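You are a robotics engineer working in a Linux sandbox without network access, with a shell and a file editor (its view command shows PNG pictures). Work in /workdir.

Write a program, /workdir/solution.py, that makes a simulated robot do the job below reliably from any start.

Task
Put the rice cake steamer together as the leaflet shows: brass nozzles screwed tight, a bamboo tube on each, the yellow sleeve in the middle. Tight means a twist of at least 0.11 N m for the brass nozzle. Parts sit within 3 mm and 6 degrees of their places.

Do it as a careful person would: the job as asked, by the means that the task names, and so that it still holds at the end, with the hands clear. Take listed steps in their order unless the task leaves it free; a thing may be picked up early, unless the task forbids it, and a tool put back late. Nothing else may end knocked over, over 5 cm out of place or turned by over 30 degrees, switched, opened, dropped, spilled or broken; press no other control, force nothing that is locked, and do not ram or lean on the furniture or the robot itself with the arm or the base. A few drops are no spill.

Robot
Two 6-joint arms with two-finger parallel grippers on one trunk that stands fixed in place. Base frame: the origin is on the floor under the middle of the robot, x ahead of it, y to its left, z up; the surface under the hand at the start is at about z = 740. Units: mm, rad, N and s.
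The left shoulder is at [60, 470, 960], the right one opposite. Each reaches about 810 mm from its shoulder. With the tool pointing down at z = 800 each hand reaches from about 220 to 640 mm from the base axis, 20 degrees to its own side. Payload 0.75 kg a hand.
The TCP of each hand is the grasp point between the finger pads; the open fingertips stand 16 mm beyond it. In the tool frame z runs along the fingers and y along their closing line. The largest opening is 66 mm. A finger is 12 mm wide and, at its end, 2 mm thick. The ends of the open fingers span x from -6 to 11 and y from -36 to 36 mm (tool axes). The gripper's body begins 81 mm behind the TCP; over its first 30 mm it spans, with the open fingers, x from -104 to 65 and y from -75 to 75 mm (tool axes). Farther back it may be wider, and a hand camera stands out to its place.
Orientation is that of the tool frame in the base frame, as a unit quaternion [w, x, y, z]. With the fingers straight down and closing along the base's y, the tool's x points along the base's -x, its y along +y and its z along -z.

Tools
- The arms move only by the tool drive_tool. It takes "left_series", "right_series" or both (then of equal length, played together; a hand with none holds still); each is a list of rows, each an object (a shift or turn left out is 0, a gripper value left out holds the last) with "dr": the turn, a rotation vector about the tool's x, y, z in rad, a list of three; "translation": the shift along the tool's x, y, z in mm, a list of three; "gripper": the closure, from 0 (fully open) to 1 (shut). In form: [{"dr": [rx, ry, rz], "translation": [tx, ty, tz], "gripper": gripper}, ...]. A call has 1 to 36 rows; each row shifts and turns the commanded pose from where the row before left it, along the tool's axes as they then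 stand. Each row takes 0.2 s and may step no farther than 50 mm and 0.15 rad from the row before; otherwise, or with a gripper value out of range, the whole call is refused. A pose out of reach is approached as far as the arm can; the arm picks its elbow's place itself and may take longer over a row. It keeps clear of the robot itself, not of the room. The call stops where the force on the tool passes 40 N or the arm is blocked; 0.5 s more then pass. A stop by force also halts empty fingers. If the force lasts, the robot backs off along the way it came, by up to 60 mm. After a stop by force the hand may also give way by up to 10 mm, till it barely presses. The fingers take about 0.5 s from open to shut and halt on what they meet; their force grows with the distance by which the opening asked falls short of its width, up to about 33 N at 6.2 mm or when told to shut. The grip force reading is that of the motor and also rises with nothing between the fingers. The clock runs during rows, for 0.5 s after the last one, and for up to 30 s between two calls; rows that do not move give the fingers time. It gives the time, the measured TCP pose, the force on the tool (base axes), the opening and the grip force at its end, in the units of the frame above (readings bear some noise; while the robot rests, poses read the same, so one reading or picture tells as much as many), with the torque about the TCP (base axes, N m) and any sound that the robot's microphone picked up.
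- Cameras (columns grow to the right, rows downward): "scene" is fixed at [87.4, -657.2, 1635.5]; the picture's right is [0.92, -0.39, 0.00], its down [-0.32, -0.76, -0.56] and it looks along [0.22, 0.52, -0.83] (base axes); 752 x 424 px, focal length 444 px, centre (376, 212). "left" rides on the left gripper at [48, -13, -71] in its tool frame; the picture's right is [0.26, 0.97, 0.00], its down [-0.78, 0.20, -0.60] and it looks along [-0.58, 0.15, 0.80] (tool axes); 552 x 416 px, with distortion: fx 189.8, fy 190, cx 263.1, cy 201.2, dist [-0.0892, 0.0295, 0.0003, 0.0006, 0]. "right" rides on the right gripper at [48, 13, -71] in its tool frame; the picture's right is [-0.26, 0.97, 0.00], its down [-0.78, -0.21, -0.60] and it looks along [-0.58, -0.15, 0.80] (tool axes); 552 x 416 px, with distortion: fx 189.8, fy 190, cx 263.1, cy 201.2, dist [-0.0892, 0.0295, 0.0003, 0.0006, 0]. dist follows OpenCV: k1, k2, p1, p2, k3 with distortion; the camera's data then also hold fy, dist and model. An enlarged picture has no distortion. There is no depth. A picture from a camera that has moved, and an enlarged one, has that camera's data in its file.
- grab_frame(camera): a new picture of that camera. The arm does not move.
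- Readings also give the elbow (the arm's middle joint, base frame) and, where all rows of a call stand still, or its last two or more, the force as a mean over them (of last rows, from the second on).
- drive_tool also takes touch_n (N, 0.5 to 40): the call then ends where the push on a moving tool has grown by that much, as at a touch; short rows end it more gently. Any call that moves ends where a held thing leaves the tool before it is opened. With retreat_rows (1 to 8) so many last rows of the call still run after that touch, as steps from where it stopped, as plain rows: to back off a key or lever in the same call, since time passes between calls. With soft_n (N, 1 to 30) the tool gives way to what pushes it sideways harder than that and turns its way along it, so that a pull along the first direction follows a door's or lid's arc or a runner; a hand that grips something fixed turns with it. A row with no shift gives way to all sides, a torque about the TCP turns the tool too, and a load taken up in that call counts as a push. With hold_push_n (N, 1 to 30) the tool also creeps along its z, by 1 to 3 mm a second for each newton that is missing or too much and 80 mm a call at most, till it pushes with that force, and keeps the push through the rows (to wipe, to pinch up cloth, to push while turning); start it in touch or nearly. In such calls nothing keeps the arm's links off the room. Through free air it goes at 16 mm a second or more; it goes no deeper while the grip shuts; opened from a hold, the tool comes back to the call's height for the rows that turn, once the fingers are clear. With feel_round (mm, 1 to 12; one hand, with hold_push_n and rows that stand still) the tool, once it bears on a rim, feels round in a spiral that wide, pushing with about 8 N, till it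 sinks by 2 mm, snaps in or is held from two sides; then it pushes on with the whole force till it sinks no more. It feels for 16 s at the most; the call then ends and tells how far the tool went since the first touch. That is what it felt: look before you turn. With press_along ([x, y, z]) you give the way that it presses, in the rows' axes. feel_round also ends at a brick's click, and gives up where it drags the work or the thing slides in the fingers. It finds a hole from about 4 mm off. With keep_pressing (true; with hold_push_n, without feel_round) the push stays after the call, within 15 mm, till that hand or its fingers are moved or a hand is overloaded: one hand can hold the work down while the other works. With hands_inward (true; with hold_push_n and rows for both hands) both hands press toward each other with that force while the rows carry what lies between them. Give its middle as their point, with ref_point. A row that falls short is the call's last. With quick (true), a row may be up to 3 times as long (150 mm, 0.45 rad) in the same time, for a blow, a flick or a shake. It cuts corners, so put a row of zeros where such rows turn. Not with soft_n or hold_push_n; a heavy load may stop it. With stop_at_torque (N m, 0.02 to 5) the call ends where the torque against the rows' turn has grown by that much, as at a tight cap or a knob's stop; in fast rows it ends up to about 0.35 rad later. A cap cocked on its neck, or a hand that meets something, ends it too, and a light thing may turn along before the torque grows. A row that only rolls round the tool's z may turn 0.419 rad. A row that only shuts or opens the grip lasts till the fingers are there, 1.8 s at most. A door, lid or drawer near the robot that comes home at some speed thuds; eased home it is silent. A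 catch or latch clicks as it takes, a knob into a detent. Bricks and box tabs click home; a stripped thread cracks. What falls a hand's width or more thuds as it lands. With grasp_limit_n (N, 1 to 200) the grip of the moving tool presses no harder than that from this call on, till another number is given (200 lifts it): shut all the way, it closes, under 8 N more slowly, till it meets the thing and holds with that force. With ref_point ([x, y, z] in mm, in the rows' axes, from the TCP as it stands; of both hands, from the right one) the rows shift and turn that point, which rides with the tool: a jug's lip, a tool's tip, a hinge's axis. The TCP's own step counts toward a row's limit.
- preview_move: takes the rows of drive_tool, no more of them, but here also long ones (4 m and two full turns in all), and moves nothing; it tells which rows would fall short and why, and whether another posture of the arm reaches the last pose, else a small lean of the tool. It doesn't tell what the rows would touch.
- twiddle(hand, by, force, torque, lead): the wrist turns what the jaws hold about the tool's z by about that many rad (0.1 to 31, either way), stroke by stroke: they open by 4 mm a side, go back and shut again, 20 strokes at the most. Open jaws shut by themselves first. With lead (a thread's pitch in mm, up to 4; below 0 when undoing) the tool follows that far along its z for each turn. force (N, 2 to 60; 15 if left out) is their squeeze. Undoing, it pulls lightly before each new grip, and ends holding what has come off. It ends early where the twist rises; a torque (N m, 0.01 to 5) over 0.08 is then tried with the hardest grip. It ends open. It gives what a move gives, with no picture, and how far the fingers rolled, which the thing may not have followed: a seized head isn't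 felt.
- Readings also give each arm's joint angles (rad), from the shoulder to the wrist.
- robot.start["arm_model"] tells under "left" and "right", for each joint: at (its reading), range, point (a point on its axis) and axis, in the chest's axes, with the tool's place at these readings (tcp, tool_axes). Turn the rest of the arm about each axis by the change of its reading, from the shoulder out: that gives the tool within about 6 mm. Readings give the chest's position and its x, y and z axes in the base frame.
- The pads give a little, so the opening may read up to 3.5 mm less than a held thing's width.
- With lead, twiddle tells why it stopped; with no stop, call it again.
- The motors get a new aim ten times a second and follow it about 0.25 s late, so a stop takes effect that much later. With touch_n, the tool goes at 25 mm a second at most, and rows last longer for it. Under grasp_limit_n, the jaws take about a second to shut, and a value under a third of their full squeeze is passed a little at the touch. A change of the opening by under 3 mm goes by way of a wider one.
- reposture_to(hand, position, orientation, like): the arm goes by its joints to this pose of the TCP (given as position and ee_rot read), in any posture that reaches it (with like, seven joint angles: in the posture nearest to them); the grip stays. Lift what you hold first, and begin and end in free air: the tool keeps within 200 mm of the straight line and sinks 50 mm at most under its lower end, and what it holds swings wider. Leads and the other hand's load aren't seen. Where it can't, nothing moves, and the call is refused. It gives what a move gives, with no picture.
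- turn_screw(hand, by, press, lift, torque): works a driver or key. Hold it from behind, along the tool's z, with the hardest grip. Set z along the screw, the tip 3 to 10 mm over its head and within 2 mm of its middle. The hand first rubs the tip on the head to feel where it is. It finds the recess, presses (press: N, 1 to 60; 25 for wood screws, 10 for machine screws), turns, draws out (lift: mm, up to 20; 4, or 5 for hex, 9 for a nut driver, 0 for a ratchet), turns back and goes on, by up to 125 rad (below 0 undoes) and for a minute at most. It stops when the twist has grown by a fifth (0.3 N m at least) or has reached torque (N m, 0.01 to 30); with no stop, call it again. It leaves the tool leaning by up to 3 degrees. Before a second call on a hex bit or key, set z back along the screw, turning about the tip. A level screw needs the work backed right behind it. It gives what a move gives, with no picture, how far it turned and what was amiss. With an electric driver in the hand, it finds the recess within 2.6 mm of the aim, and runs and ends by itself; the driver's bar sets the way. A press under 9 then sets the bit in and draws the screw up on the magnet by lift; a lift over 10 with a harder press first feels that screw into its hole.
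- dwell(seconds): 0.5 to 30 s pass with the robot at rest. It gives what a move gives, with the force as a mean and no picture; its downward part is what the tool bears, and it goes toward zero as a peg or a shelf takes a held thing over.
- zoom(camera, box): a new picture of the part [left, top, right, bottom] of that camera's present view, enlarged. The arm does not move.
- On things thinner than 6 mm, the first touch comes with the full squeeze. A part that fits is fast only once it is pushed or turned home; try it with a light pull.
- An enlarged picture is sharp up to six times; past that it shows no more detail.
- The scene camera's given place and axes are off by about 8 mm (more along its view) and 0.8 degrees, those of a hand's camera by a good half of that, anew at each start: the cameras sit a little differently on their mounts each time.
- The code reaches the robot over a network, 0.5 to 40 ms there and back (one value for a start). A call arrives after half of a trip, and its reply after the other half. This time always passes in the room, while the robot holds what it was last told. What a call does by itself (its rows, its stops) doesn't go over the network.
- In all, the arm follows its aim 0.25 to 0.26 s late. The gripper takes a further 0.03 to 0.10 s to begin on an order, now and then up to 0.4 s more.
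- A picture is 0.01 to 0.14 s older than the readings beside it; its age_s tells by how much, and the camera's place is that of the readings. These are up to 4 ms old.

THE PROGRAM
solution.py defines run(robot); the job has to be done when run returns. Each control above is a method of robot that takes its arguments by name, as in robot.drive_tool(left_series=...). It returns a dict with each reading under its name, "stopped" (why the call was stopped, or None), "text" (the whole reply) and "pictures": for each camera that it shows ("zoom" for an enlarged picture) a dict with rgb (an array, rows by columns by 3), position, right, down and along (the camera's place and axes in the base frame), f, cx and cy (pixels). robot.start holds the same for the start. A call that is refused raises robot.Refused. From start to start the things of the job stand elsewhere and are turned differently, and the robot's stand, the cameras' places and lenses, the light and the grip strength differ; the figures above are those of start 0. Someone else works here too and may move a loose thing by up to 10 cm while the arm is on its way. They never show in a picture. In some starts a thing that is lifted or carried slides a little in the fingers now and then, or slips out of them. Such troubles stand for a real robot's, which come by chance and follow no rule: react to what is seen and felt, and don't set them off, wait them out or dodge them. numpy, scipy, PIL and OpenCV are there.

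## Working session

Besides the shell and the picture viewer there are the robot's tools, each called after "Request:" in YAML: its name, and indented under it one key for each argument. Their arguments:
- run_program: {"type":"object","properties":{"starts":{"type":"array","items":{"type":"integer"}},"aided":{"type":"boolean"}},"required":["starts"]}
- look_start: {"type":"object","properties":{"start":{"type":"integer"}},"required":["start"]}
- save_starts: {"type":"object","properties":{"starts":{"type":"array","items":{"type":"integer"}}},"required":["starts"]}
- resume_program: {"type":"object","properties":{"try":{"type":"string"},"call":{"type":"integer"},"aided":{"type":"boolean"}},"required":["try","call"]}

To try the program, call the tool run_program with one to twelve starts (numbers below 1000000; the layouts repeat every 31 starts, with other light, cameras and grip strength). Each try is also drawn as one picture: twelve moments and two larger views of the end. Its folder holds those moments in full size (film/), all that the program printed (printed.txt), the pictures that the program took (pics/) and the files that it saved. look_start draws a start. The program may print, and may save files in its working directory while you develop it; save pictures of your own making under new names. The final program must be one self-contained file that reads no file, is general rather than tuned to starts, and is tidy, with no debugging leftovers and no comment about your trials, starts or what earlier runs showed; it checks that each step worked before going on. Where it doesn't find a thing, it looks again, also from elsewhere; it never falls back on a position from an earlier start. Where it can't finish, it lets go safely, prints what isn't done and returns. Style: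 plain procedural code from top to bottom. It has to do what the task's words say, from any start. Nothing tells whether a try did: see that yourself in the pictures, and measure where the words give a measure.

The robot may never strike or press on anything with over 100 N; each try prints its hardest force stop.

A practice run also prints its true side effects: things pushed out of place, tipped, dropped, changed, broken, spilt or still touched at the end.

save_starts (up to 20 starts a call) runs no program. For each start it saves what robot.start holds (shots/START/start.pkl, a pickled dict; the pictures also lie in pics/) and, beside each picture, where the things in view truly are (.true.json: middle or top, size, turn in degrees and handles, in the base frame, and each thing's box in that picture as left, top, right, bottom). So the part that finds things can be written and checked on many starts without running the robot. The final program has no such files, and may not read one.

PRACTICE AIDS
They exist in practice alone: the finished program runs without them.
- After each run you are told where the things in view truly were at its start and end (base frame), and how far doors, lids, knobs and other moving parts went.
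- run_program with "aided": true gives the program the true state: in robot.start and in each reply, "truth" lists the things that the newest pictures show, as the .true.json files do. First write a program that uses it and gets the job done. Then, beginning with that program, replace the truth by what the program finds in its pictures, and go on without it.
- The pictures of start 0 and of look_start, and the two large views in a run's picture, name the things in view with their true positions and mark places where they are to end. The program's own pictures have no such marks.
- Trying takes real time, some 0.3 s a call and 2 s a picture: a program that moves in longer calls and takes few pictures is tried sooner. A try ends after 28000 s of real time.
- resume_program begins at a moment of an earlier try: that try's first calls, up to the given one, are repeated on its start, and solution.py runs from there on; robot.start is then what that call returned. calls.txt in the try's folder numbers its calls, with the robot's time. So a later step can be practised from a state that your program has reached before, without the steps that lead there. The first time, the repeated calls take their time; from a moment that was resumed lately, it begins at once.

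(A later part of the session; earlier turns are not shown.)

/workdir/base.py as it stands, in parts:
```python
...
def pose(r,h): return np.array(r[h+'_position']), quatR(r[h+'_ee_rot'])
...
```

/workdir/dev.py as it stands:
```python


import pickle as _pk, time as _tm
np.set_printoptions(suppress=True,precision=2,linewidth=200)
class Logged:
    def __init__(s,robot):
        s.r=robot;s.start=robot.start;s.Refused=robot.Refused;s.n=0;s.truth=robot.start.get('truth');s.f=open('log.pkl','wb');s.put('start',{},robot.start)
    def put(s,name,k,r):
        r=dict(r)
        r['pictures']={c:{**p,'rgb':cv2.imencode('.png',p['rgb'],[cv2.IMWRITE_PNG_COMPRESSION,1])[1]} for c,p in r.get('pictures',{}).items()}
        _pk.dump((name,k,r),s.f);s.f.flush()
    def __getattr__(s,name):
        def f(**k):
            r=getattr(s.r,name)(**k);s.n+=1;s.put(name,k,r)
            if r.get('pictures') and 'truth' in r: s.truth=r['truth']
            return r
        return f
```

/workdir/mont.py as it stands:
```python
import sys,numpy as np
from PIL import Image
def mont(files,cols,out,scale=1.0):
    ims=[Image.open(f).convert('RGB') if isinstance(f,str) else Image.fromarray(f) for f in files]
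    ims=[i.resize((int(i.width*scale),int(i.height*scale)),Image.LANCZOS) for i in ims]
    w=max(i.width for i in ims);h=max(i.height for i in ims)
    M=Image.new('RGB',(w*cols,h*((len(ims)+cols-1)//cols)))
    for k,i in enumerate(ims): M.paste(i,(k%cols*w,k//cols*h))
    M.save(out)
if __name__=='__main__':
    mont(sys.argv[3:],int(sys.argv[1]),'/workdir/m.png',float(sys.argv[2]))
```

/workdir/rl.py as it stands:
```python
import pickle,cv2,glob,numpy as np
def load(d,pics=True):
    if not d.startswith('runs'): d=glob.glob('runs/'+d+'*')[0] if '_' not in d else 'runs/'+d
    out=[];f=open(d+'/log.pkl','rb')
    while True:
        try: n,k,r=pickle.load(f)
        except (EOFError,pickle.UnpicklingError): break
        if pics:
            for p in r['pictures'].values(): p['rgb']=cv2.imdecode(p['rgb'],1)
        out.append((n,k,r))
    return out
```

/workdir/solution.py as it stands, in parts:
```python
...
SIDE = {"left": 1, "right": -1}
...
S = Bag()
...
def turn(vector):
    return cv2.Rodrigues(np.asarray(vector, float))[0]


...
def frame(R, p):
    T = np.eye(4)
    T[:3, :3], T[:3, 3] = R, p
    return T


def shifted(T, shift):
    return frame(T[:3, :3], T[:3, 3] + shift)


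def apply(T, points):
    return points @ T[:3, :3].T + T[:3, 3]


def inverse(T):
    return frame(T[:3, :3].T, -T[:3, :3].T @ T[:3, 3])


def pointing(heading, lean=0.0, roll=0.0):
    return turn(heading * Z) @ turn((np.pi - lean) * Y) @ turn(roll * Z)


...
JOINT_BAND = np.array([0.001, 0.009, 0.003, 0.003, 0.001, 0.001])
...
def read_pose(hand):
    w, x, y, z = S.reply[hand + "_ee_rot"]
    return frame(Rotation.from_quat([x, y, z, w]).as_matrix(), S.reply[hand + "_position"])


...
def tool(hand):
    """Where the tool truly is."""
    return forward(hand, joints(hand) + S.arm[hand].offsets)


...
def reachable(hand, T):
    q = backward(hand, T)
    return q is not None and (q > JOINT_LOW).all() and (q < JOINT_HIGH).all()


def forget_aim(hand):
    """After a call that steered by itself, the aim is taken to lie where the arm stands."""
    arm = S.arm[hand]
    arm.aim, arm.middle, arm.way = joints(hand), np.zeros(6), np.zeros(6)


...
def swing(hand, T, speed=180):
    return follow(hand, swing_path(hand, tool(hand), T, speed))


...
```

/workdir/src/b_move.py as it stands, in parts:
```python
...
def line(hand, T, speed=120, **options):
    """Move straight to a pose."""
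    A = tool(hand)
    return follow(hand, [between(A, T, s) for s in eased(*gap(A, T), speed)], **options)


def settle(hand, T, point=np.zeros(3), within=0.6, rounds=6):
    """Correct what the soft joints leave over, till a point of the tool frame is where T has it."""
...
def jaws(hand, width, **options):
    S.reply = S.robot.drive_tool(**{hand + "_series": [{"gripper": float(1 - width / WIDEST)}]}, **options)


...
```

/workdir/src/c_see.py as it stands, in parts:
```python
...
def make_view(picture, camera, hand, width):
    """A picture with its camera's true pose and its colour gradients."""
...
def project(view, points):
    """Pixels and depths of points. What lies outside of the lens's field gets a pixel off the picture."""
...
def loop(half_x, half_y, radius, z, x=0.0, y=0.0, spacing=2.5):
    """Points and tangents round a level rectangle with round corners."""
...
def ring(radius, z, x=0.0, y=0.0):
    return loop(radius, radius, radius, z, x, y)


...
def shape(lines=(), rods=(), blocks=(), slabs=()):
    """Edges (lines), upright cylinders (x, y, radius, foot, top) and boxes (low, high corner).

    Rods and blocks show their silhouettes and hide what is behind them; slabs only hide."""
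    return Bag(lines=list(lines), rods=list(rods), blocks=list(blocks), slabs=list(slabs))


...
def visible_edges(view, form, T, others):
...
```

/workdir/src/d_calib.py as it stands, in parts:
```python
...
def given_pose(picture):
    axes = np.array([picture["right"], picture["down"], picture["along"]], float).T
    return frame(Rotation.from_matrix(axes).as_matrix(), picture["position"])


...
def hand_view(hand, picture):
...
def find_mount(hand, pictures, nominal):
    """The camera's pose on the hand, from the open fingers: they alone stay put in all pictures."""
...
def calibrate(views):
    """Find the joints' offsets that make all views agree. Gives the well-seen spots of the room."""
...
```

View /workdir/m.png

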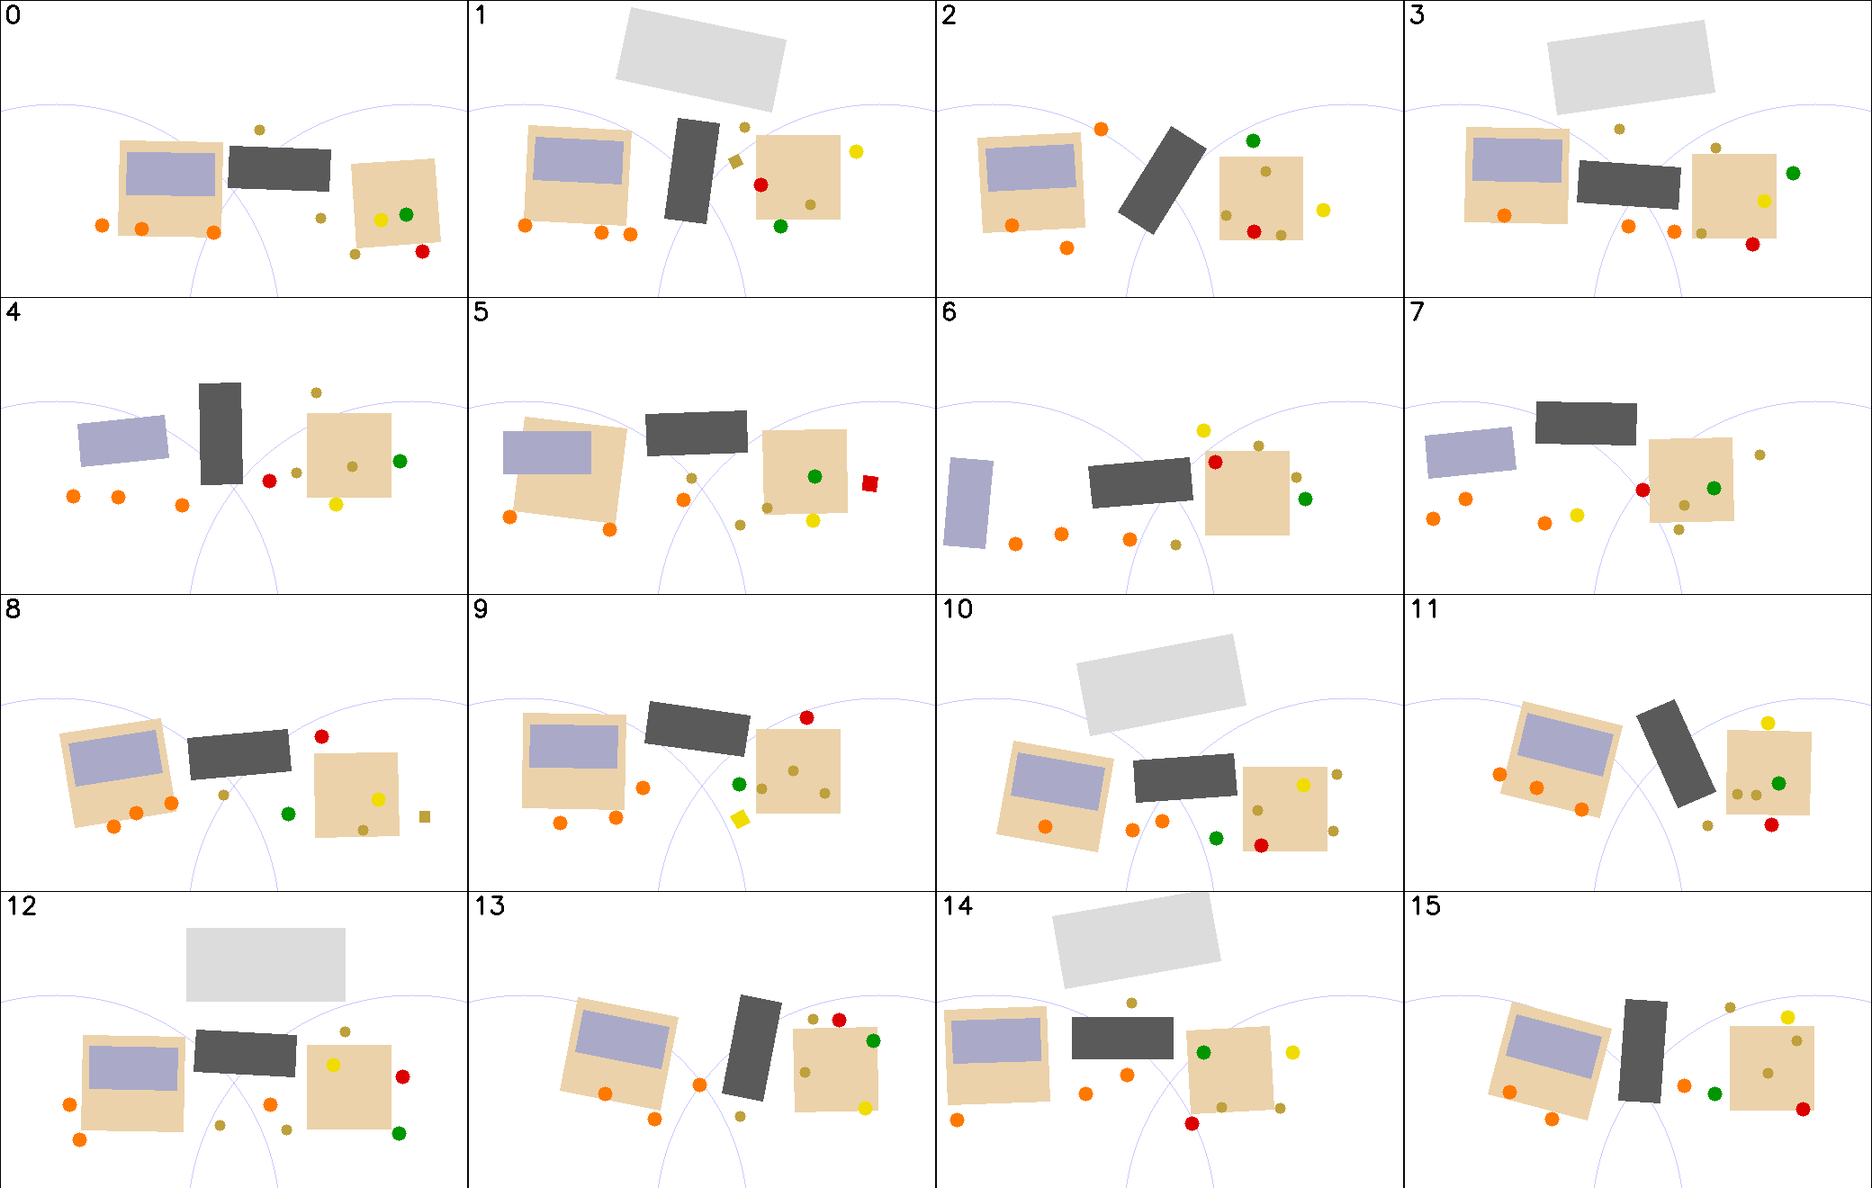

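```bash
cd /workdir && cat > src/e_parts.py <<'EOF'


# ---------------------------------------------------------------- the parts, each from the middle of its foot

TABLE, BOARD_TOP = 740.0, 750.0
RIM, SKIRT, PLATE, STUD_TOP, STUD_STEP, TAB_Y, TAB_TOP = 65.0, 8.0, 11.9, 20.9, 68.7, 50.1, 29.0
DISC_TOP = 12.0
STUDS = (-STUD_STEP, 0.0, STUD_STEP)
FORMS = {
    "boiler": shape([loop(115, 55, 9.6, RIM), loop(113, 53, 7.6, RIM)],
                    blocks=[([115, -21.6, 43], [133, 21.6, 49]), ([-133, -21.6, 43], [-115, 21.6, 49])],
                    slabs=[([-115, -55, 0], [115, 55, RIM - 1])]),
    "lid": shape([loop(116, 56, 8, PLATE)] + [ring(r, STUD_TOP, x) for x in STUDS for r in (4.7, 3.3)],
                 [(x, 0, 5.7, PLATE, STUD_TOP - 2) for x in STUDS],
                 [([-17.1, y - 3.5, PLATE], [17.1, y + 3.5, TAB_TOP]) for y in (-TAB_Y, TAB_Y)],
                 [([-116, -56, SKIRT], [116, 56, PLATE])]),
    "nozzle": shape([ring(19, 0), ring(19, DISC_TOP), ring(8.75, DISC_TOP), ring(6.8, 34.7), ring(3.8, 34.7)],
                    [(0, 0, 19, 0, DISC_TOP), (0, 0, 8.75, DISC_TOP, 30.7)]),
    "tube": shape([ring(r, z) for r in (13.9, 10.3) for z in (0.5, 109.5)], [(0, 0, 14, 0.5, 109.5)]),
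    "sleeve": shape([ring(18.2, 0), ring(15, 0), ring(18.2, 55), ring(15, 55)], [(0, 0, 19, 0.5, 54)]),
}
EOF
cat >> dev.py <<'EOF'
def checkpoint(name):
    _pk.dump({k:v for k,v in vars(S).items() if k not in('robot','reply','views')},open(name+'.pkl','wb'));print('checkpoint',name,S.robot.n+getattr(S,'n0',0))
def restore(robot,path):
    vars(S).update(_pk.load(open('/workdir/runs/'+path+'.pkl','rb')));S.robot=Logged(robot);S.reply=robot.start
def sketch(view,items,name,others=()):
    a=view.rgb.copy()
    for form,T in items:
        p,t=visible_edges(view,form,T,others)
        for u in project(view,p)[0]: cv2.circle(a,tuple(int(v*16) for v in u),12,(255,0,255),-1,cv2.LINE_AA,4)
    cv2.imwrite(f'd{S.robot.n:04d}_{name}.png',a[...,::-1])
def pp(T): return f"{np.round(T[:3,3],1)} z{np.round(np.degrees(T[:2,2]),1)} yaw{np.degrees(np.arctan2(T[1,0],T[0,0])):.1f}"
EOF
cat > xlib.py <<'EOF'
D=np.radians
park=lambda h:frame(pointing(0),[260,SIDE[h]*480,1060])
def begin(robot):
    S.robot=robot=Logged(robot);S.reply=robot.start
    S.arm={h:Bag(offsets=np.zeros(6),band=JOINT_BAND.copy()) for h in SIDE}
    for h in SIDE: forget_aim(h)
    swing('right',park('right'));views=[];S.true={}
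    for h,s in SIDE.items():
        raw=[]
        for x,y,z,hd,ln in ((340,80,960,-35,0),(455,40,960,-25,25),(440,200,990,15,25),(450,330,940,-20,25),(460,470,960,5,20),(330,480,980,20,5),(330,330,950,-50,5),(340,190,1000,25,0)):
            swing(h,frame(pointing(D(hd*s),D(ln)),[x,y*s,z]))
            raw.append((S.reply,robot.grab_frame(camera=h)['pictures'][h]))
            for t in robot.truth or []: S.true[t['name'],tuple(t['centre'])]=t
        swing(h,park(h));last=S.reply;Ms=[]
        for S.reply,c in raw: Ms.append(inverse(read_pose(h))@given_pose(c))
        M=frame(Rotation.from_matrix([m[:3,:3] for m in Ms]).mean().as_matrix(),np.mean(Ms,0)[:3,3])
        S.arm[h].given_mount=M;S.arm[h].mount=find_mount(h,[c for _,c in raw],M)
        for S.reply,c in raw: views.append(hand_view(h,c))
        S.reply=last
    S.spots=calibrate(views);S.things=[]
    for t in S.true.values():
        k=t['name'].split()[-1]
        if k in FORMS:
            T=frame(turn(D(t['yaw'])*Z),[*t['centre'][:2],t['foot_top_z'][0]])
            T,sh,n=fit([v for v in views if np.linalg.norm(v.camera[:3,3]-T[:3,3])<450],FORMS[k],T,(8,8,3),(0,0,2*(k in('lid','boiler'))),(8,6,4,3,2,1.2,1))
            S.things.append(Bag(kind=k,name=t['name'],form=FORMS[k],pose=T))
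def find(name,p=None):
    c=[t for t in S.things if name in t.name]
    return c[0] if p is None else min(c,key=lambda t:np.linalg.norm(t.pose[:2,3]-p))
def look(h,points=None):
    if points is None: return hand_view(h,S.robot.grab_frame(camera=h)['pictures'][h])
    v=Bag(camera=tool(h)@S.arm[h].mount,**S.lens[h]);u=project(v,points)[0]
    c=(u.min(0)+u.max(0))/2;half=min(max(((u.max(0)-u.min(0))/2+12)/[276,208]),1);half=max(half,1/6)*np.array([276,208])
    c=np.clip(c,half,[552,416]-half)
    return hand_view(h,S.robot.zoom(camera=h,box=[int(a) for a in np.r_[c-half,c+half]])['pictures']['zoom'])
def lenses():
    S.lens={}
    for h in SIDE:
        v=make_view(S.robot.grab_frame(camera=h)['pictures'][h],None,h,66);S.lens[h]=dict(f=v.f,centre=v.centre,lens=v.lens)
def cloud(*ts): return np.vstack([apply(t.pose,np.vstack(t.form.lines)[:,:3]) for t in ts])
def measure(h,t,shift=(4,4,3),tilt=(0,0,0),v=None,others=(),reaches=(6,4,3,2,1.2,.8,.6)):
    v=v or look(h,cloud(t));old=t.pose
    t.pose,sh,n=fit([v],t.form,t.pose,shift,tilt,reaches,others)
    sketch(v,[(t.form,t.pose)],t.kind,others);print(' meas',t.kind,pp(t.pose),'d',np.round(t.pose[:3,3]-old[:3,3],1),round(sh,2),n)
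    return v
def back(T,d): return shifted(T,-d*T[:3,2])
def say(h,what=''):
    r=S.reply;print(what,pp(tool(h)),'F',r[h+'_wrist_force'],'M',r[h+'_torque'],'w',r[h+'_opening'],r[h+'_grasp_force'],r['stopped'] or '')
EOF
cat > exp.py <<'EOF'
def run(robot):
    begin(robot);lenses();checkpoint('cal')
    for t in S.things: print(t.name,pp(t.pose))
    swing('left',frame(pointing(0),[380,60,950]))
    for p,hd,ln in (((330,-130,980),65,55),((200,-60,980),10,55)):
        T=frame(pointing(D(hd),D(ln)),p);print(reachable('right',T))
        if reachable('right',T): swing('right',T);look('right')
    S.robot.grab_frame(camera='scene')
    swing('right',park('right'));swing('left',park('left'))
EOF
cat > build.sh <<'EOF'
cd /workdir; cat src/*.py dev.py xlib.py exp.py > solution.py
EOF
sh build.sh
```

```text
(no output)
```

Request:
run_program:
  starts: [2]
  aided: true

```text
start 2: the program ran to its end; ended at 87 s after 45 calls; force stops 0; side effects: none; picture: runs/008_start2/film.png
truly, at the start (base frame, mm): steamer boiler middle [451.0, 20.0, 772.0], turned -32.0 degrees; steamer lid middle [485.0, 368.0, 764.0], turned -87.0 degrees; bamboo tube middle [307.0, -293.0, 805.0], turned -106.0 degrees; red rattan sleeve middle [316.0, -223.0, 777.0], turned -105.0 degrees; bamboo tube middle [476.0, -253.0, 805.0], turned -54.0 degrees; yellow rattan sleeve middle [373.0, -407.0, 767.0], turned 173.0 degrees; bamboo tube middle [359.0, -148.0, 805.0], turned -47.0 degrees; green rattan sleeve middle [555.0, -220.0, 767.0], turned 2.0 degrees; brass nozzle middle [273.0, 273.0, 757.0], turned -99.0 degrees; brass nozzle middle [332.0, 418.0, 767.0], turned -165.0 degrees; brass nozzle middle [586.0, 182.0, 757.0], turned -76.0 degrees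; tube board middle [403.0, -242.0, 756.0], turned -90.0 degrees; nozzle board middle [445.0, 366.0, 756.0], turned -87.0 degrees
truly, at the end (base frame, mm): steamer boiler middle [451.0, 20.0, 772.0], turned -32.0 degrees; steamer lid middle [485.0, 368.0, 764.0], turned -87.0 degrees; bamboo tube middle [307.0, -293.0, 805.0], turned -106.0 degrees; red rattan sleeve middle [316.0, -223.0, 777.0], turned -105.0 degrees; bamboo tube middle [476.0, -253.0, 805.0], turned -54.0 degrees; yellow rattan sleeve middle [373.0, -407.0, 767.0], turned 173.0 degrees; bamboo tube middle [359.0, -148.0, 805.0], turned -47.0 degrees; green rattan sleeve middle [555.0, -220.0, 767.0], turned 2.0 degrees; brass nozzle middle [273.0, 273.0, 757.0], turned -99.0 degrees; brass nozzle middle [332.0, 418.0, 767.0], turned -165.0 degrees; brass nozzle middle [586.0, 182.0, 757.0], turned -76.0 degrees; nozzle board middle [445.0, 366.0, 756.0], turned -87.0 degrees; tube board middle [403.0, -242.0, 756.0], turned -90.0 degrees; red tea towel middle [452.0, -746.0, 762.0]
checkpoint cal 37
steamer boiler [450.8  22.  736.5] z[ 0. -0.] yaw-31.6
steamer lid [480.5 371.2 750.1] z[-0. -0.] yaw-86.8
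bamboo tube [ 309.1 -290.5  750.2] z[-0.  0.] yaw-106.0
red rattan sleeve [ 318.2 -220.5  749. ] z[-0.  0.] yaw-105.0
bamboo tube [ 478.6 -250.   750.5] z[-0. -0.] yaw-54.0
yellow rattan sleeve [ 376.  -405.2  739.9] z[-0.  0.] yaw173.0
bamboo tube [ 359.6 -145.6  749.2] z[-0.  0.] yaw-47.0
green rattan sleeve [ 557.4 -216.8  740.1] z[-0.  0.] yaw2.0
brass nozzle [270.9 274.6 737.8] z[-0. -0.] yaw-99.0
brass nozzle [328.3 420.4 749. ] z[-0. -0.] yaw-165.0
brass nozzle [585.5 185.9 739.2] z[0. 0.] yaw-76.0
True
True
```

```bash
cd /workdir && ls runs/008_start2/pics | grep png | tail -5; python mont.py 2 1.3 $(ls runs/008_start2/pics/*png | tail -3)
```

```text
044_left.png
046_right.png
050_right.png
052_right.png
053_scene.png
```

View /workdir/m.png

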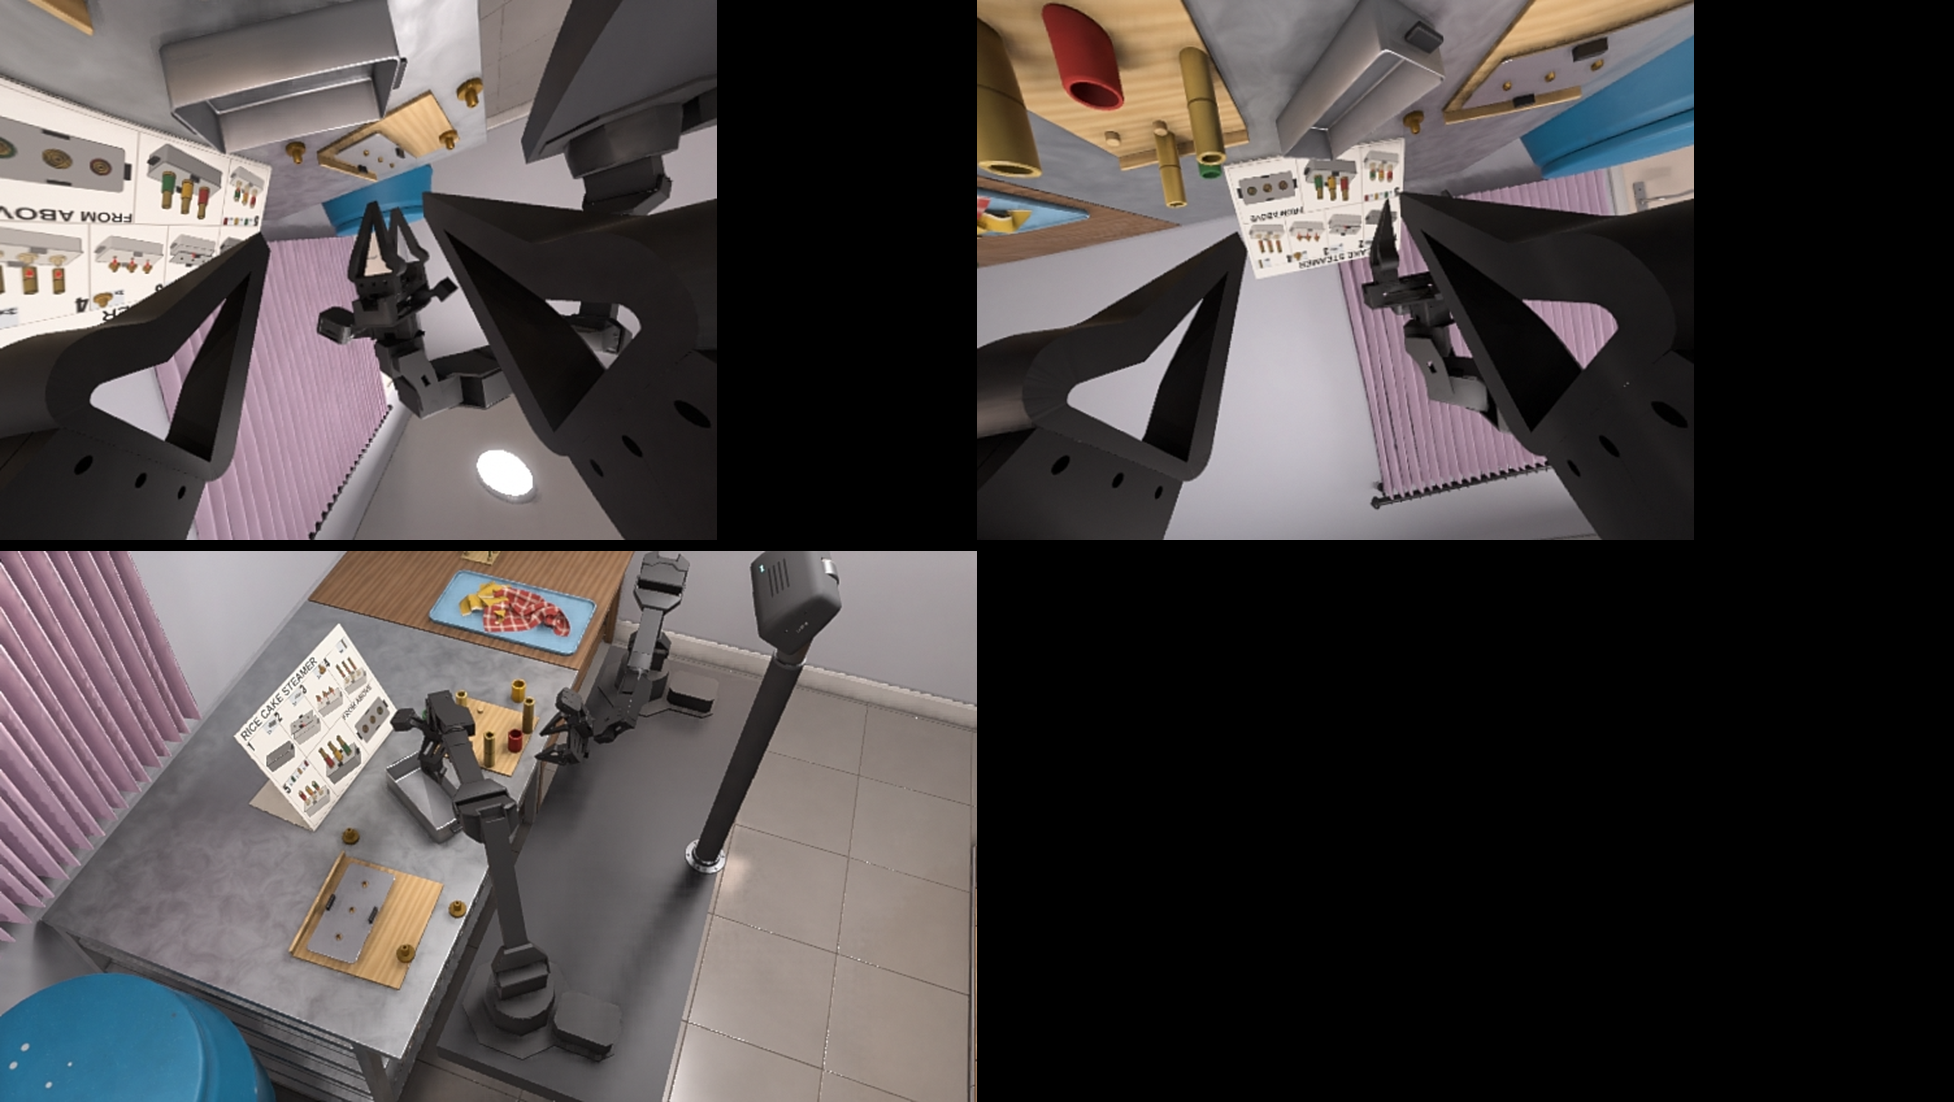

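```bash
cd /workdir && cat > exp.py <<'EOF'
def run(robot):
    restore(robot,'008_start2/cal')
    swing('right',frame(pointing(D(80),D(55)),[330,-130,1000]))
    box=np.array([[x,y,z] for x in(-110,80) for y in (-50,50) for z in (-200,20)])
    out=[]
    for hd in (0,-85):
        swing('left',frame(pointing(D(hd)),[350,110,960]))
        v=look('right',apply(tool('left'),box));del v.gx,v.gy;out.append((v,tool('left')))
    _pk.dump(out,open('grip.pkl','wb'))
    swing('right',park('right'))
    h='left';B=find('boiler')
    # wall facing the left arm
    yaw=np.arctan2(B.pose[1,0],B.pose[0,0])
    G=lambda B,z:frame(pointing(np.arctan2(B[1,0],B[0,0])),apply(B,np.array([0,54,z])))
    swing(h,G(B.pose,150));measure(h,B,(4,4,3),(0,0,2))
    jaws(h,30);g=G(B.pose,55);line(h,back(g,35));settle(h,back(g,35));line(h,g,60);settle(h,g);say(h,'at')
    jaws(h,0);say(h,'grip');hold=inverse(tool(h))@B.pose
    line(h,back(g,30),40);say(h,'up');settle(h,back(g,30));say(h,'up')
    B.pose=tool(h)@hold;print(pp(B.pose));measure(h,B,(4,4,6),(5,5,2),reaches=(10,8,6,4,3,2,1.2,.8));hold=inverse(tool(h))@B.pose
    goal=frame(turn(D(-90)*Z),[400,40,740]);g=goal@inverse(hold)
    line(h,shifted(g,[0,0,25]),50);settle(h,shifted(g,[0,0,25]));say(h,'over')
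    B.pose=tool(h)@hold;print(pp(B.pose));measure(h,B,(4,4,6),(5,5,2),reaches=(10,8,6,4,3,2,1.2,.8))
    line(h,shifted(g,[0,0,-5]),25);say(h,'down');jaws(h,30);say(h,'open');line(h,back(tool(h),100));jaws(h,66)
    B.pose=goal;measure(h,B,(6,6,3),(0,0,3),reaches=(10,8,6,4,3,2,1.2,.8))
    checkpoint('boiler')
EOF
sh build.sh
```

```text
(no output)
```

Request:
resume_program:
  try: "008_start2"
  call: 37

```text
start 2: the program ran to its end; ended at 125 s after 39 calls; force stops 0; side effects: none; picture: runs/009_start2/film.png
truly, at the start (base frame, mm): steamer boiler middle [451.0, 20.0, 772.0], turned -32.0 degrees; steamer lid middle [485.0, 368.0, 764.0], turned -87.0 degrees; bamboo tube middle [307.0, -293.0, 805.0], turned -106.0 degrees; red rattan sleeve middle [316.0, -223.0, 777.0], turned -105.0 degrees; bamboo tube middle [476.0, -253.0, 805.0], turned -54.0 degrees; yellow rattan sleeve middle [373.0, -407.0, 767.0], turned 173.0 degrees; bamboo tube middle [359.0, -148.0, 805.0], turned -47.0 degrees; green rattan sleeve middle [555.0, -220.0, 767.0], turned 2.0 degrees; brass nozzle middle [273.0, 273.0, 757.0], turned -99.0 degrees; brass nozzle middle [332.0, 418.0, 767.0], turned -165.0 degrees; brass nozzle middle [586.0, 182.0, 757.0], turned -76.0 degrees; tube board middle [403.0, -242.0, 756.0], turned -90.0 degrees; nozzle board middle [445.0, 366.0, 756.0], turned -87.0 degrees
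truly, at the end (base frame, mm): steamer boiler middle [408.0, 37.0, 772.0], turned -90.0 degrees; steamer lid middle [485.0, 368.0, 764.0], turned -87.0 degrees; bamboo tube middle [307.0, -293.0, 805.0], turned -106.0 degrees; red rattan sleeve middle [316.0, -223.0, 777.0], turned -105.0 degrees; bamboo tube middle [476.0, -253.0, 805.0], turned -54.0 degrees; yellow rattan sleeve middle [373.0, -407.0, 767.0], turned 173.0 degrees; bamboo tube middle [359.0, -148.0, 805.0], turned -47.0 degrees; green rattan sleeve middle [555.0, -220.0, 767.0], turned 2.0 degrees; brass nozzle middle [273.0, 273.0, 757.0], turned -99.0 degrees; brass nozzle middle [332.0, 418.0, 767.0], turned -165.0 degrees; brass nozzle middle [586.0, 182.0, 757.0], turned -76.0 degrees; steamer leaflet middle [754.0, -20.0, 873.0], turned -95.0 degrees; tube board middle [403.0, -242.0, 756.0], turned -90.0 degrees; nozzle board middle [445.0, 366.0, 756.0], turned -87.0 degrees; red tea towel middle [452.0, -746.0, 762.0]
 meas boiler [448.9  21.9 736. ] z[ 0. -0.] yaw-31.6 d [-1.9 -0.2 -0.5] 0.56 207
at [476.9  67.9 791.6] z[ 0.4 -0.5] yaw148.5 F [0.9, -0.5, 2.5] M [0.15, 0.07, -0.06] w 30.1 0.1 
grip [476.7  68.1 790.6] z[ 0.5 -0.3] yaw148.6 F [-2.5, 2.6, 3.5] M [0.05, 0.1, -0.01] w 2.7 32.8 
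up [471.1  73.2 800.1] z[-1.5  1.7] yaw148.5 F [-0.4, -0.3, -12.4] M [0.12, -0.34, 0.03] w 3.4 33.1 
up [477.1  68.  820.9] z[-0.5  0.5] yaw148.5 F [11.9, -12.0, -19.9] M [0.36, -0.51, 0.0] w 4.2 33.0 
[448.1  22.5 766.2] z[ 1.  -0.7] yaw-31.8
 meas boiler [447.5  21.5 766.1] z[-0.5 -2.2] yaw-31.2 d [-0.6 -1.  -0.1] 0.59 45
over [456.8  40.8 812.5] z[-2.4  0.2] yaw89.9 F [10.2, -11.1, -13.1] M [0.13, -0.5, -0.01] w 4.2 32.7 
[399.4  41.4 760.2] z[ 0.4 -0.3] yaw-89.7
 meas boiler [398.2  41.4 761.5] z[0.7 0.9] yaw-89.9 d [-1.2  0.   1.3] 0.69 37
down [459.   39.  794.9] z[-1.8 -0.6] yaw90.0 F [2.0, -1.6, -5.7] M [0.2, -0.26, -0.01] w 3.3 33.0 
open [457.7  38.5 792.8] z[-1.8 -0.6] yaw90.0 F [7.4, -7.2, -2.0] M [0.17, 0.08, -0.03] w 30.3 0.1 
 meas boiler [404.8  30.1 731.9] z[-0.  0.] yaw-89.5 d [ 4.8 -9.9 -8.1] 0.5 222
checkpoint boiler 39
```

```bash
cd /workdir && cat > t_g.py <<'EOF'
exec(open('off.py').read())
out=pickle.load(open('runs/009_start2/grip.pkl','rb'));ims=[]
for v,T in out:
    a=cv2.resize((255*(v.rgb/255)**.6).astype(np.uint8),None,fx=2,fy=2,interpolation=cv2.INTER_CUBIC)
    e=apply(inverse(T),v.camera[:3,3]);print(e);k=0 if abs(e[1])>abs(e[0]) else 1
    for s in range(-120,121,20):
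        for z in range(-200,21,20):
            p=np.zeros(3);p[k]=s;p[2]=z;u=project(v,apply(T,p))[0]*2+.5
            cv2.circle(a,(int(u[0]),int(u[1])),3 if s and z else 5,(255,0,0) if s>=0 else (0,255,0),-1)
    ims.append(a)
mont(ims,2,'m0.png',.85)
mont(sorted(glob.glob('runs/009_start2/d*.png')),4,'m.png',.85)
EOF
python t_g.py
```

```text
[  49.19 -324.83  -43.13]
[-315.29  -76.93  -38.87]
```

View /workdir/m0.png

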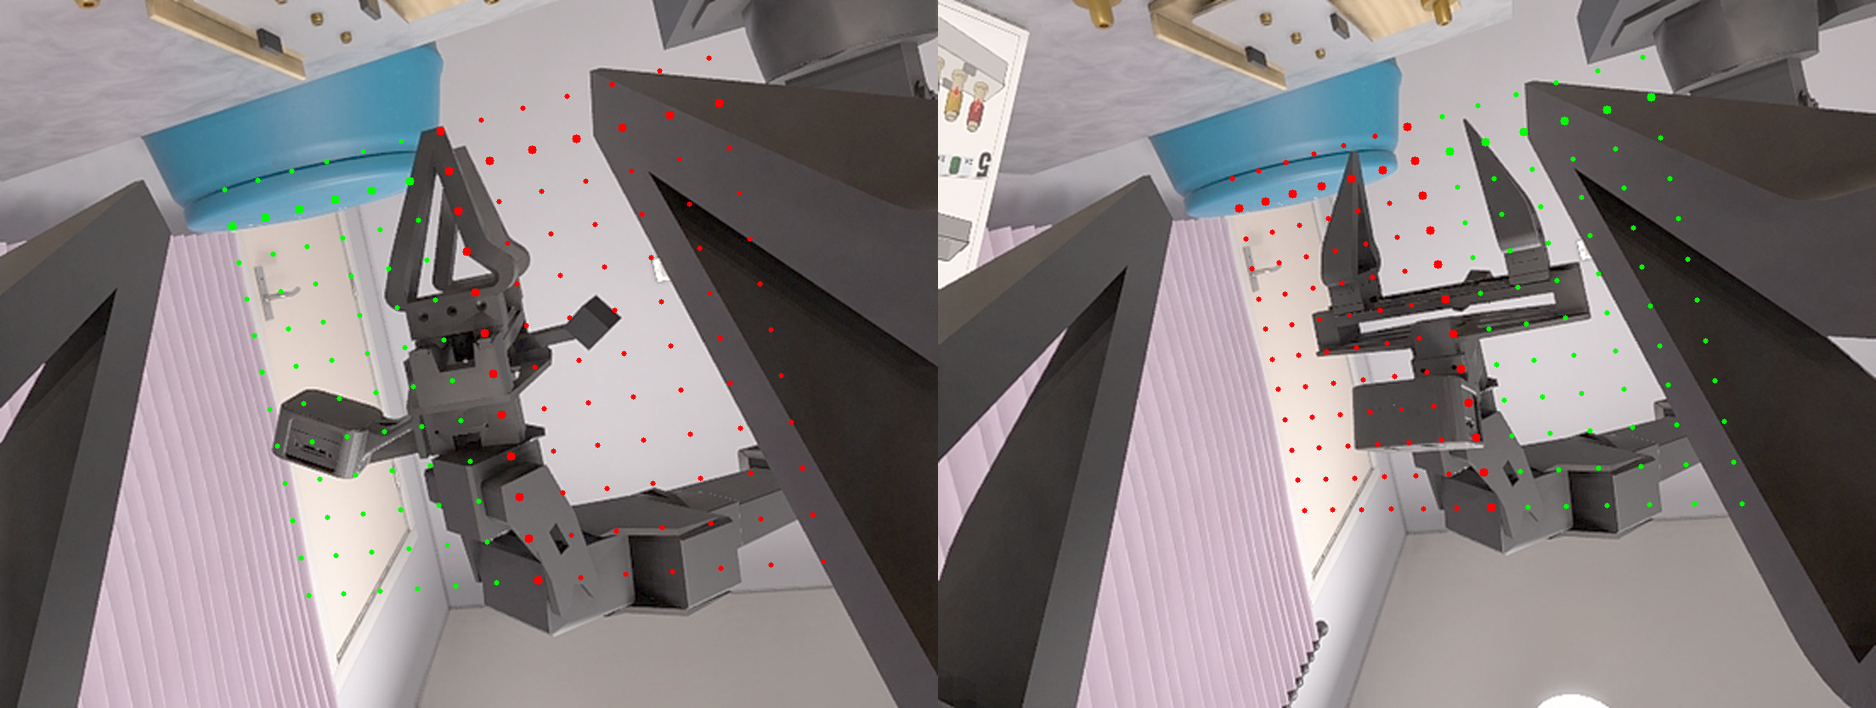

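View /workdir/m.png

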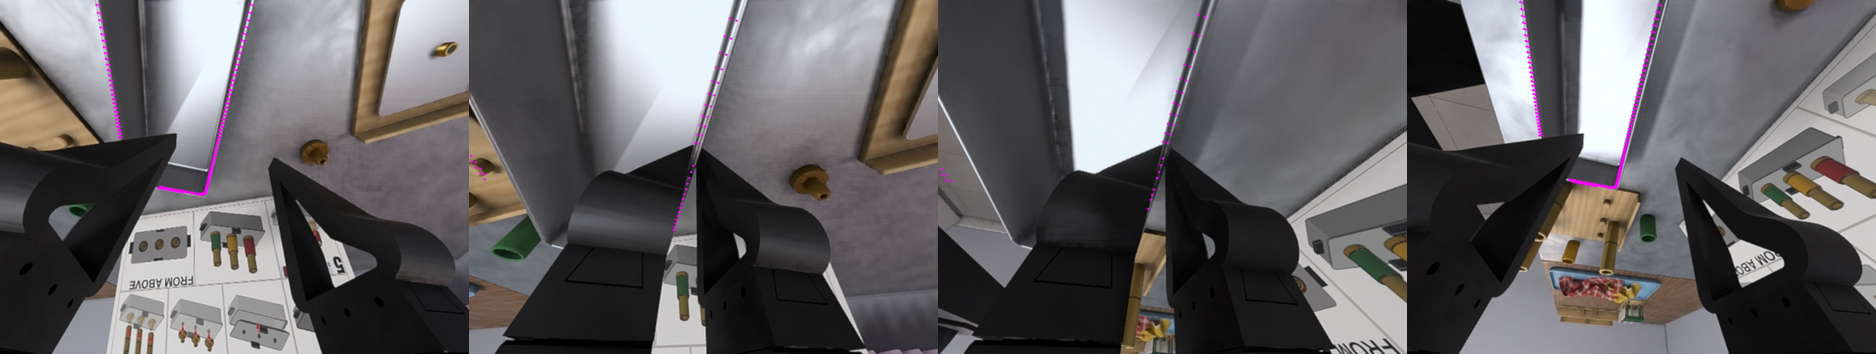

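```bash
cd /workdir && tail -3 runs/009_start2/calls.txt | cut -c1-200
cat > exp.py <<'EOF'
def run(robot):
    restore(robot,'009_start2/boiler')
    h='left';B=find('boiler');L=find('lid')
    B.pose=frame(turn(D(-90)*Z),[407,39,737]);vs=[]
    for p,hd in (((360,40,980),0),((400,110,980),-60)):
        swing(h,frame(pointing(D(hd)),p));vs.append(measure(h,B,(4,4,3),(0,0,2)))
    B.pose,sh,n=fit(vs,B.form,B.pose,(4,4,3),(0,0,2),(2,1.5,1,.7));print(pp(B.pose),sh)
    G=lambda B,z:frame(pointing(np.arctan2(B[1,0],B[0,0])),apply(B,np.array([0,-TAB_Y,z])))
    swing(h,frame(pointing(0),[430,370,930]));measure(h,L,(4,4,3),(0,0,2))
    swing(h,G(L.pose,110));measure(h,L,(3,3,2),(0,0,1))
    jaws(h,30);g=G(L.pose,PLATE+18.5);line(h,back(g,25));settle(h,back(g,25));line(h,g,40);settle(h,g);say(h,'at')
    jaws(h,0);say(h,'grip');hold=inverse(tool(h))@L.pose
    line(h,back(g,40),40);say(h,'up')
    L.pose=tool(h)@hold;print(pp(L.pose));measure(h,L,(2,2,2),(5,5,2),reaches=(10,8,6,4,3,2,1.2,.8));hold=inverse(tool(h))@L.pose
    line(h,back(g,130))
    goal=B.pose@frame(np.eye(3),[0,0,RIM-SKIRT]);g=goal@inverse(hold);c=hold[:3,3]
    swing(h,shifted(g,[0,0,70]),120);line(h,shifted(g,[0,0,20]),50);settle(h,shifted(g,[0,0,20]),c);say(h,'over')
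    L.pose=tool(h)@hold;print(pp(L.pose));v=measure(h,L,(2,2,2),(3,3,2));hold=inverse(tool(h))@L.pose
    b=Bag(**vars(B));measure(h,b,(2,2,2),(0,0,1),v=v,others=[L])
    checkpoint('over')
    g=goal@inverse(hold);settle(h,shifted(g,[0,0,14]),c);say(h,'over')
    for z in (8,3,-2,-8):
        line(h,shifted(g,[0,0,z]),25);say(h,f'down {z} {g[2,3]:.1f}')
    L.pose=tool(h)@hold;measure(h,L,(2,2,2),(3,3,2))
    jaws(h,30);say(h,'open');line(h,back(tool(h),100));jaws(h,66)
    swing(h,frame(pointing(0),[360,40,960]));L.pose=goal;measure(h,L,(3,3,3),(3,3,2))
    checkpoint('lid')
EOF
sh build.sh
```

```text
74 123.6 s drive_tool
75 124.5 s drive_tool
76 124.6 s zoom
```

Request:
resume_program:
  try: "009_start2"
  call: 76

```text
start 2: the program ran to its end; ended at 186 s after 42 calls; force stops 0; side effects: none; picture: runs/010_start2/film.png
truly, at the start (base frame, mm): steamer boiler middle [451.0, 20.0, 772.0], turned -32.0 degrees; steamer lid middle [485.0, 368.0, 764.0], turned -87.0 degrees; bamboo tube middle [307.0, -293.0, 805.0], turned -106.0 degrees; red rattan sleeve middle [316.0, -223.0, 777.0], turned -105.0 degrees; bamboo tube middle [476.0, -253.0, 805.0], turned -54.0 degrees; yellow rattan sleeve middle [373.0, -407.0, 767.0], turned 173.0 degrees; bamboo tube middle [359.0, -148.0, 805.0], turned -47.0 degrees; green rattan sleeve middle [555.0, -220.0, 767.0], turned 2.0 degrees; brass nozzle middle [273.0, 273.0, 757.0], turned -99.0 degrees; brass nozzle middle [332.0, 418.0, 767.0], turned -165.0 degrees; brass nozzle middle [586.0, 182.0, 757.0], turned -76.0 degrees; tube board middle [403.0, -242.0, 756.0], turned -90.0 degrees; nozzle board middle [445.0, 366.0, 756.0], turned -87.0 degrees
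truly, at the end (base frame, mm): steamer boiler middle [407.0, 37.0, 772.0], turned -90.0 degrees; steamer lid middle [415.0, 36.0, 811.0], turned -90.0 degrees; bamboo tube middle [307.0, -293.0, 805.0], turned -106.0 degrees; red rattan sleeve middle [316.0, -223.0, 777.0], turned -105.0 degrees; bamboo tube middle [476.0, -253.0, 805.0], turned -54.0 degrees; yellow rattan sleeve middle [373.0, -407.0, 767.0], turned 173.0 degrees; bamboo tube middle [359.0, -148.0, 805.0], turned -47.0 degrees; green rattan sleeve middle [555.0, -220.0, 767.0], turned 2.0 degrees; brass nozzle middle [273.0, 273.0, 757.0], turned -99.0 degrees; brass nozzle middle [332.0, 418.0, 767.0], turned -165.0 degrees; brass nozzle middle [586.0, 182.0, 757.0], turned -76.0 degrees; tube board middle [403.0, -242.0, 756.0], turned -90.0 degrees; nozzle board middle [445.0, 366.0, 756.0], turned -87.0 degrees; steamer leaflet middle [754.0, -20.0, 873.0], turned -95.0 degrees; red tea towel middle [452.0, -746.0, 762.0]
 meas boiler [406.8  39.8 736.6] z[ 0. -0.] yaw-90.0 d [-0.2  0.8 -0.4] 0.72 342
 meas boiler [406.4  38.4 737. ] z[ 0. -0.] yaw-89.9 d [-0.4 -1.4  0.4] 0.78 317
[406.4  38.4 737.3] z[ 0. -0.] yaw-89.9 0.6834040006993869
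 meas lid [479.7 371.7 754.6] z[-0. -0.] yaw-86.7 d [-0.9  0.5  4.6] 0.67 366
 meas lid [479.9 371.8 753.6] z[-0. -0.] yaw-86.7 d [ 0.3  0.1 -1. ] 0.58 357
at [429.8 369.3 783.2] z[-0.1  0.2] yaw92.8 F [0.4, 0.1, -2.6] M [-0.07, -0.08, 0.06] w 29.9 0.0 
grip [430.1 369.2 783.6] z[-0.1  0.1] yaw93.0 F [1.5, 0.1, -0.2] M [0.19, 0.06, 0.01] w 7.5 32.9 
up [427.8 369.9 818. ] z[-0.8  0.2] yaw92.7 F [0.7, -0.7, -5.9] M [-0.05, -0.06, 0.0] w 7.5 32.9 
[477.3 372.3 787.5] z[ 0.6 -0.2] yaw-87.0
 meas lid [477.1 371.9 784.7] z[ 1.2 -0.5] yaw-87.2 d [-0.2 -0.4 -2.9] 0.7 196
over [354.3  40.6 843.3] z[-0.4  0.7] yaw89.8 F [-1.9, 2.9, -2.0] M [0.01, 0.13, 0.01] w 7.5 33.1 
[403.8  40.4 810.3] z[ 0.8 -1. ] yaw-90.0
 meas lid [404.   40.5 809.7] z[ 1.1 -1.1] yaw-90.2 d [ 0.2  0.1 -0.6] 0.69 196
 meas boiler [406.4  38.4 737.3] z[ 0. -0.] yaw-89.9 d [0. 0. 0.] 0.0 0
checkpoint over 26
over [356.3  37.5 845.3] z[ 1.  -0.5] yaw90.0 F [-3.6, 5.8, -3.3] M [-0.12, 0.05, 0.01] w 7.5 33.2 
down 8 827.0 [356.9  38.9 838.3] z[ 1.  -0.5] yaw90.1 F [-4.0, 4.0, -1.3] M [-0.08, -0.12, -0.05] w 7.5 32.8 
down 3 827.0 [358.1  39.  835.3] z[ 1.2 -0.4] yaw90.3 F [-3.1, 4.8, 4.6] M [-0.03, -0.02, -0.01] w 7.5 33.1 
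down -2 827.0 [361.   39.6 829.8] z[ 1.2 -0.9] yaw90.5 F [-3.2, 6.2, 9.5] M [-0.07, -0.02, -0.09] w 7.5 32.7 
down -8 827.0 [361.3  39.3 829.6] z[ 1.3 -1.1] yaw90.5 F [1.2, 2.3, 20.7] M [0.4, 0.34, -0.09] w 7.6 33.0 
 meas lid [411.6  38.9 797.2] z[-0.2 -0.5] yaw-89.8 d [-0.4  0.2 -0.2] 0.7 196
open [361.5  39.4 829.9] z[ 1.5 -1.1] yaw90.5 F [1.3, -1.7, 0.9] M [0.13, 0.16, 0.02] w 29.4 0.1 
 meas lid [406.3  37.7 797.5] z[-0.1 -2.1] yaw-89.5 d [-0.1 -0.7  3.2] 0.33 372
checkpoint lid 42
```

```bash
cd /workdir && python mont.py 3 1 runs/010_start2/d*.png
```

```text
(no output)
```

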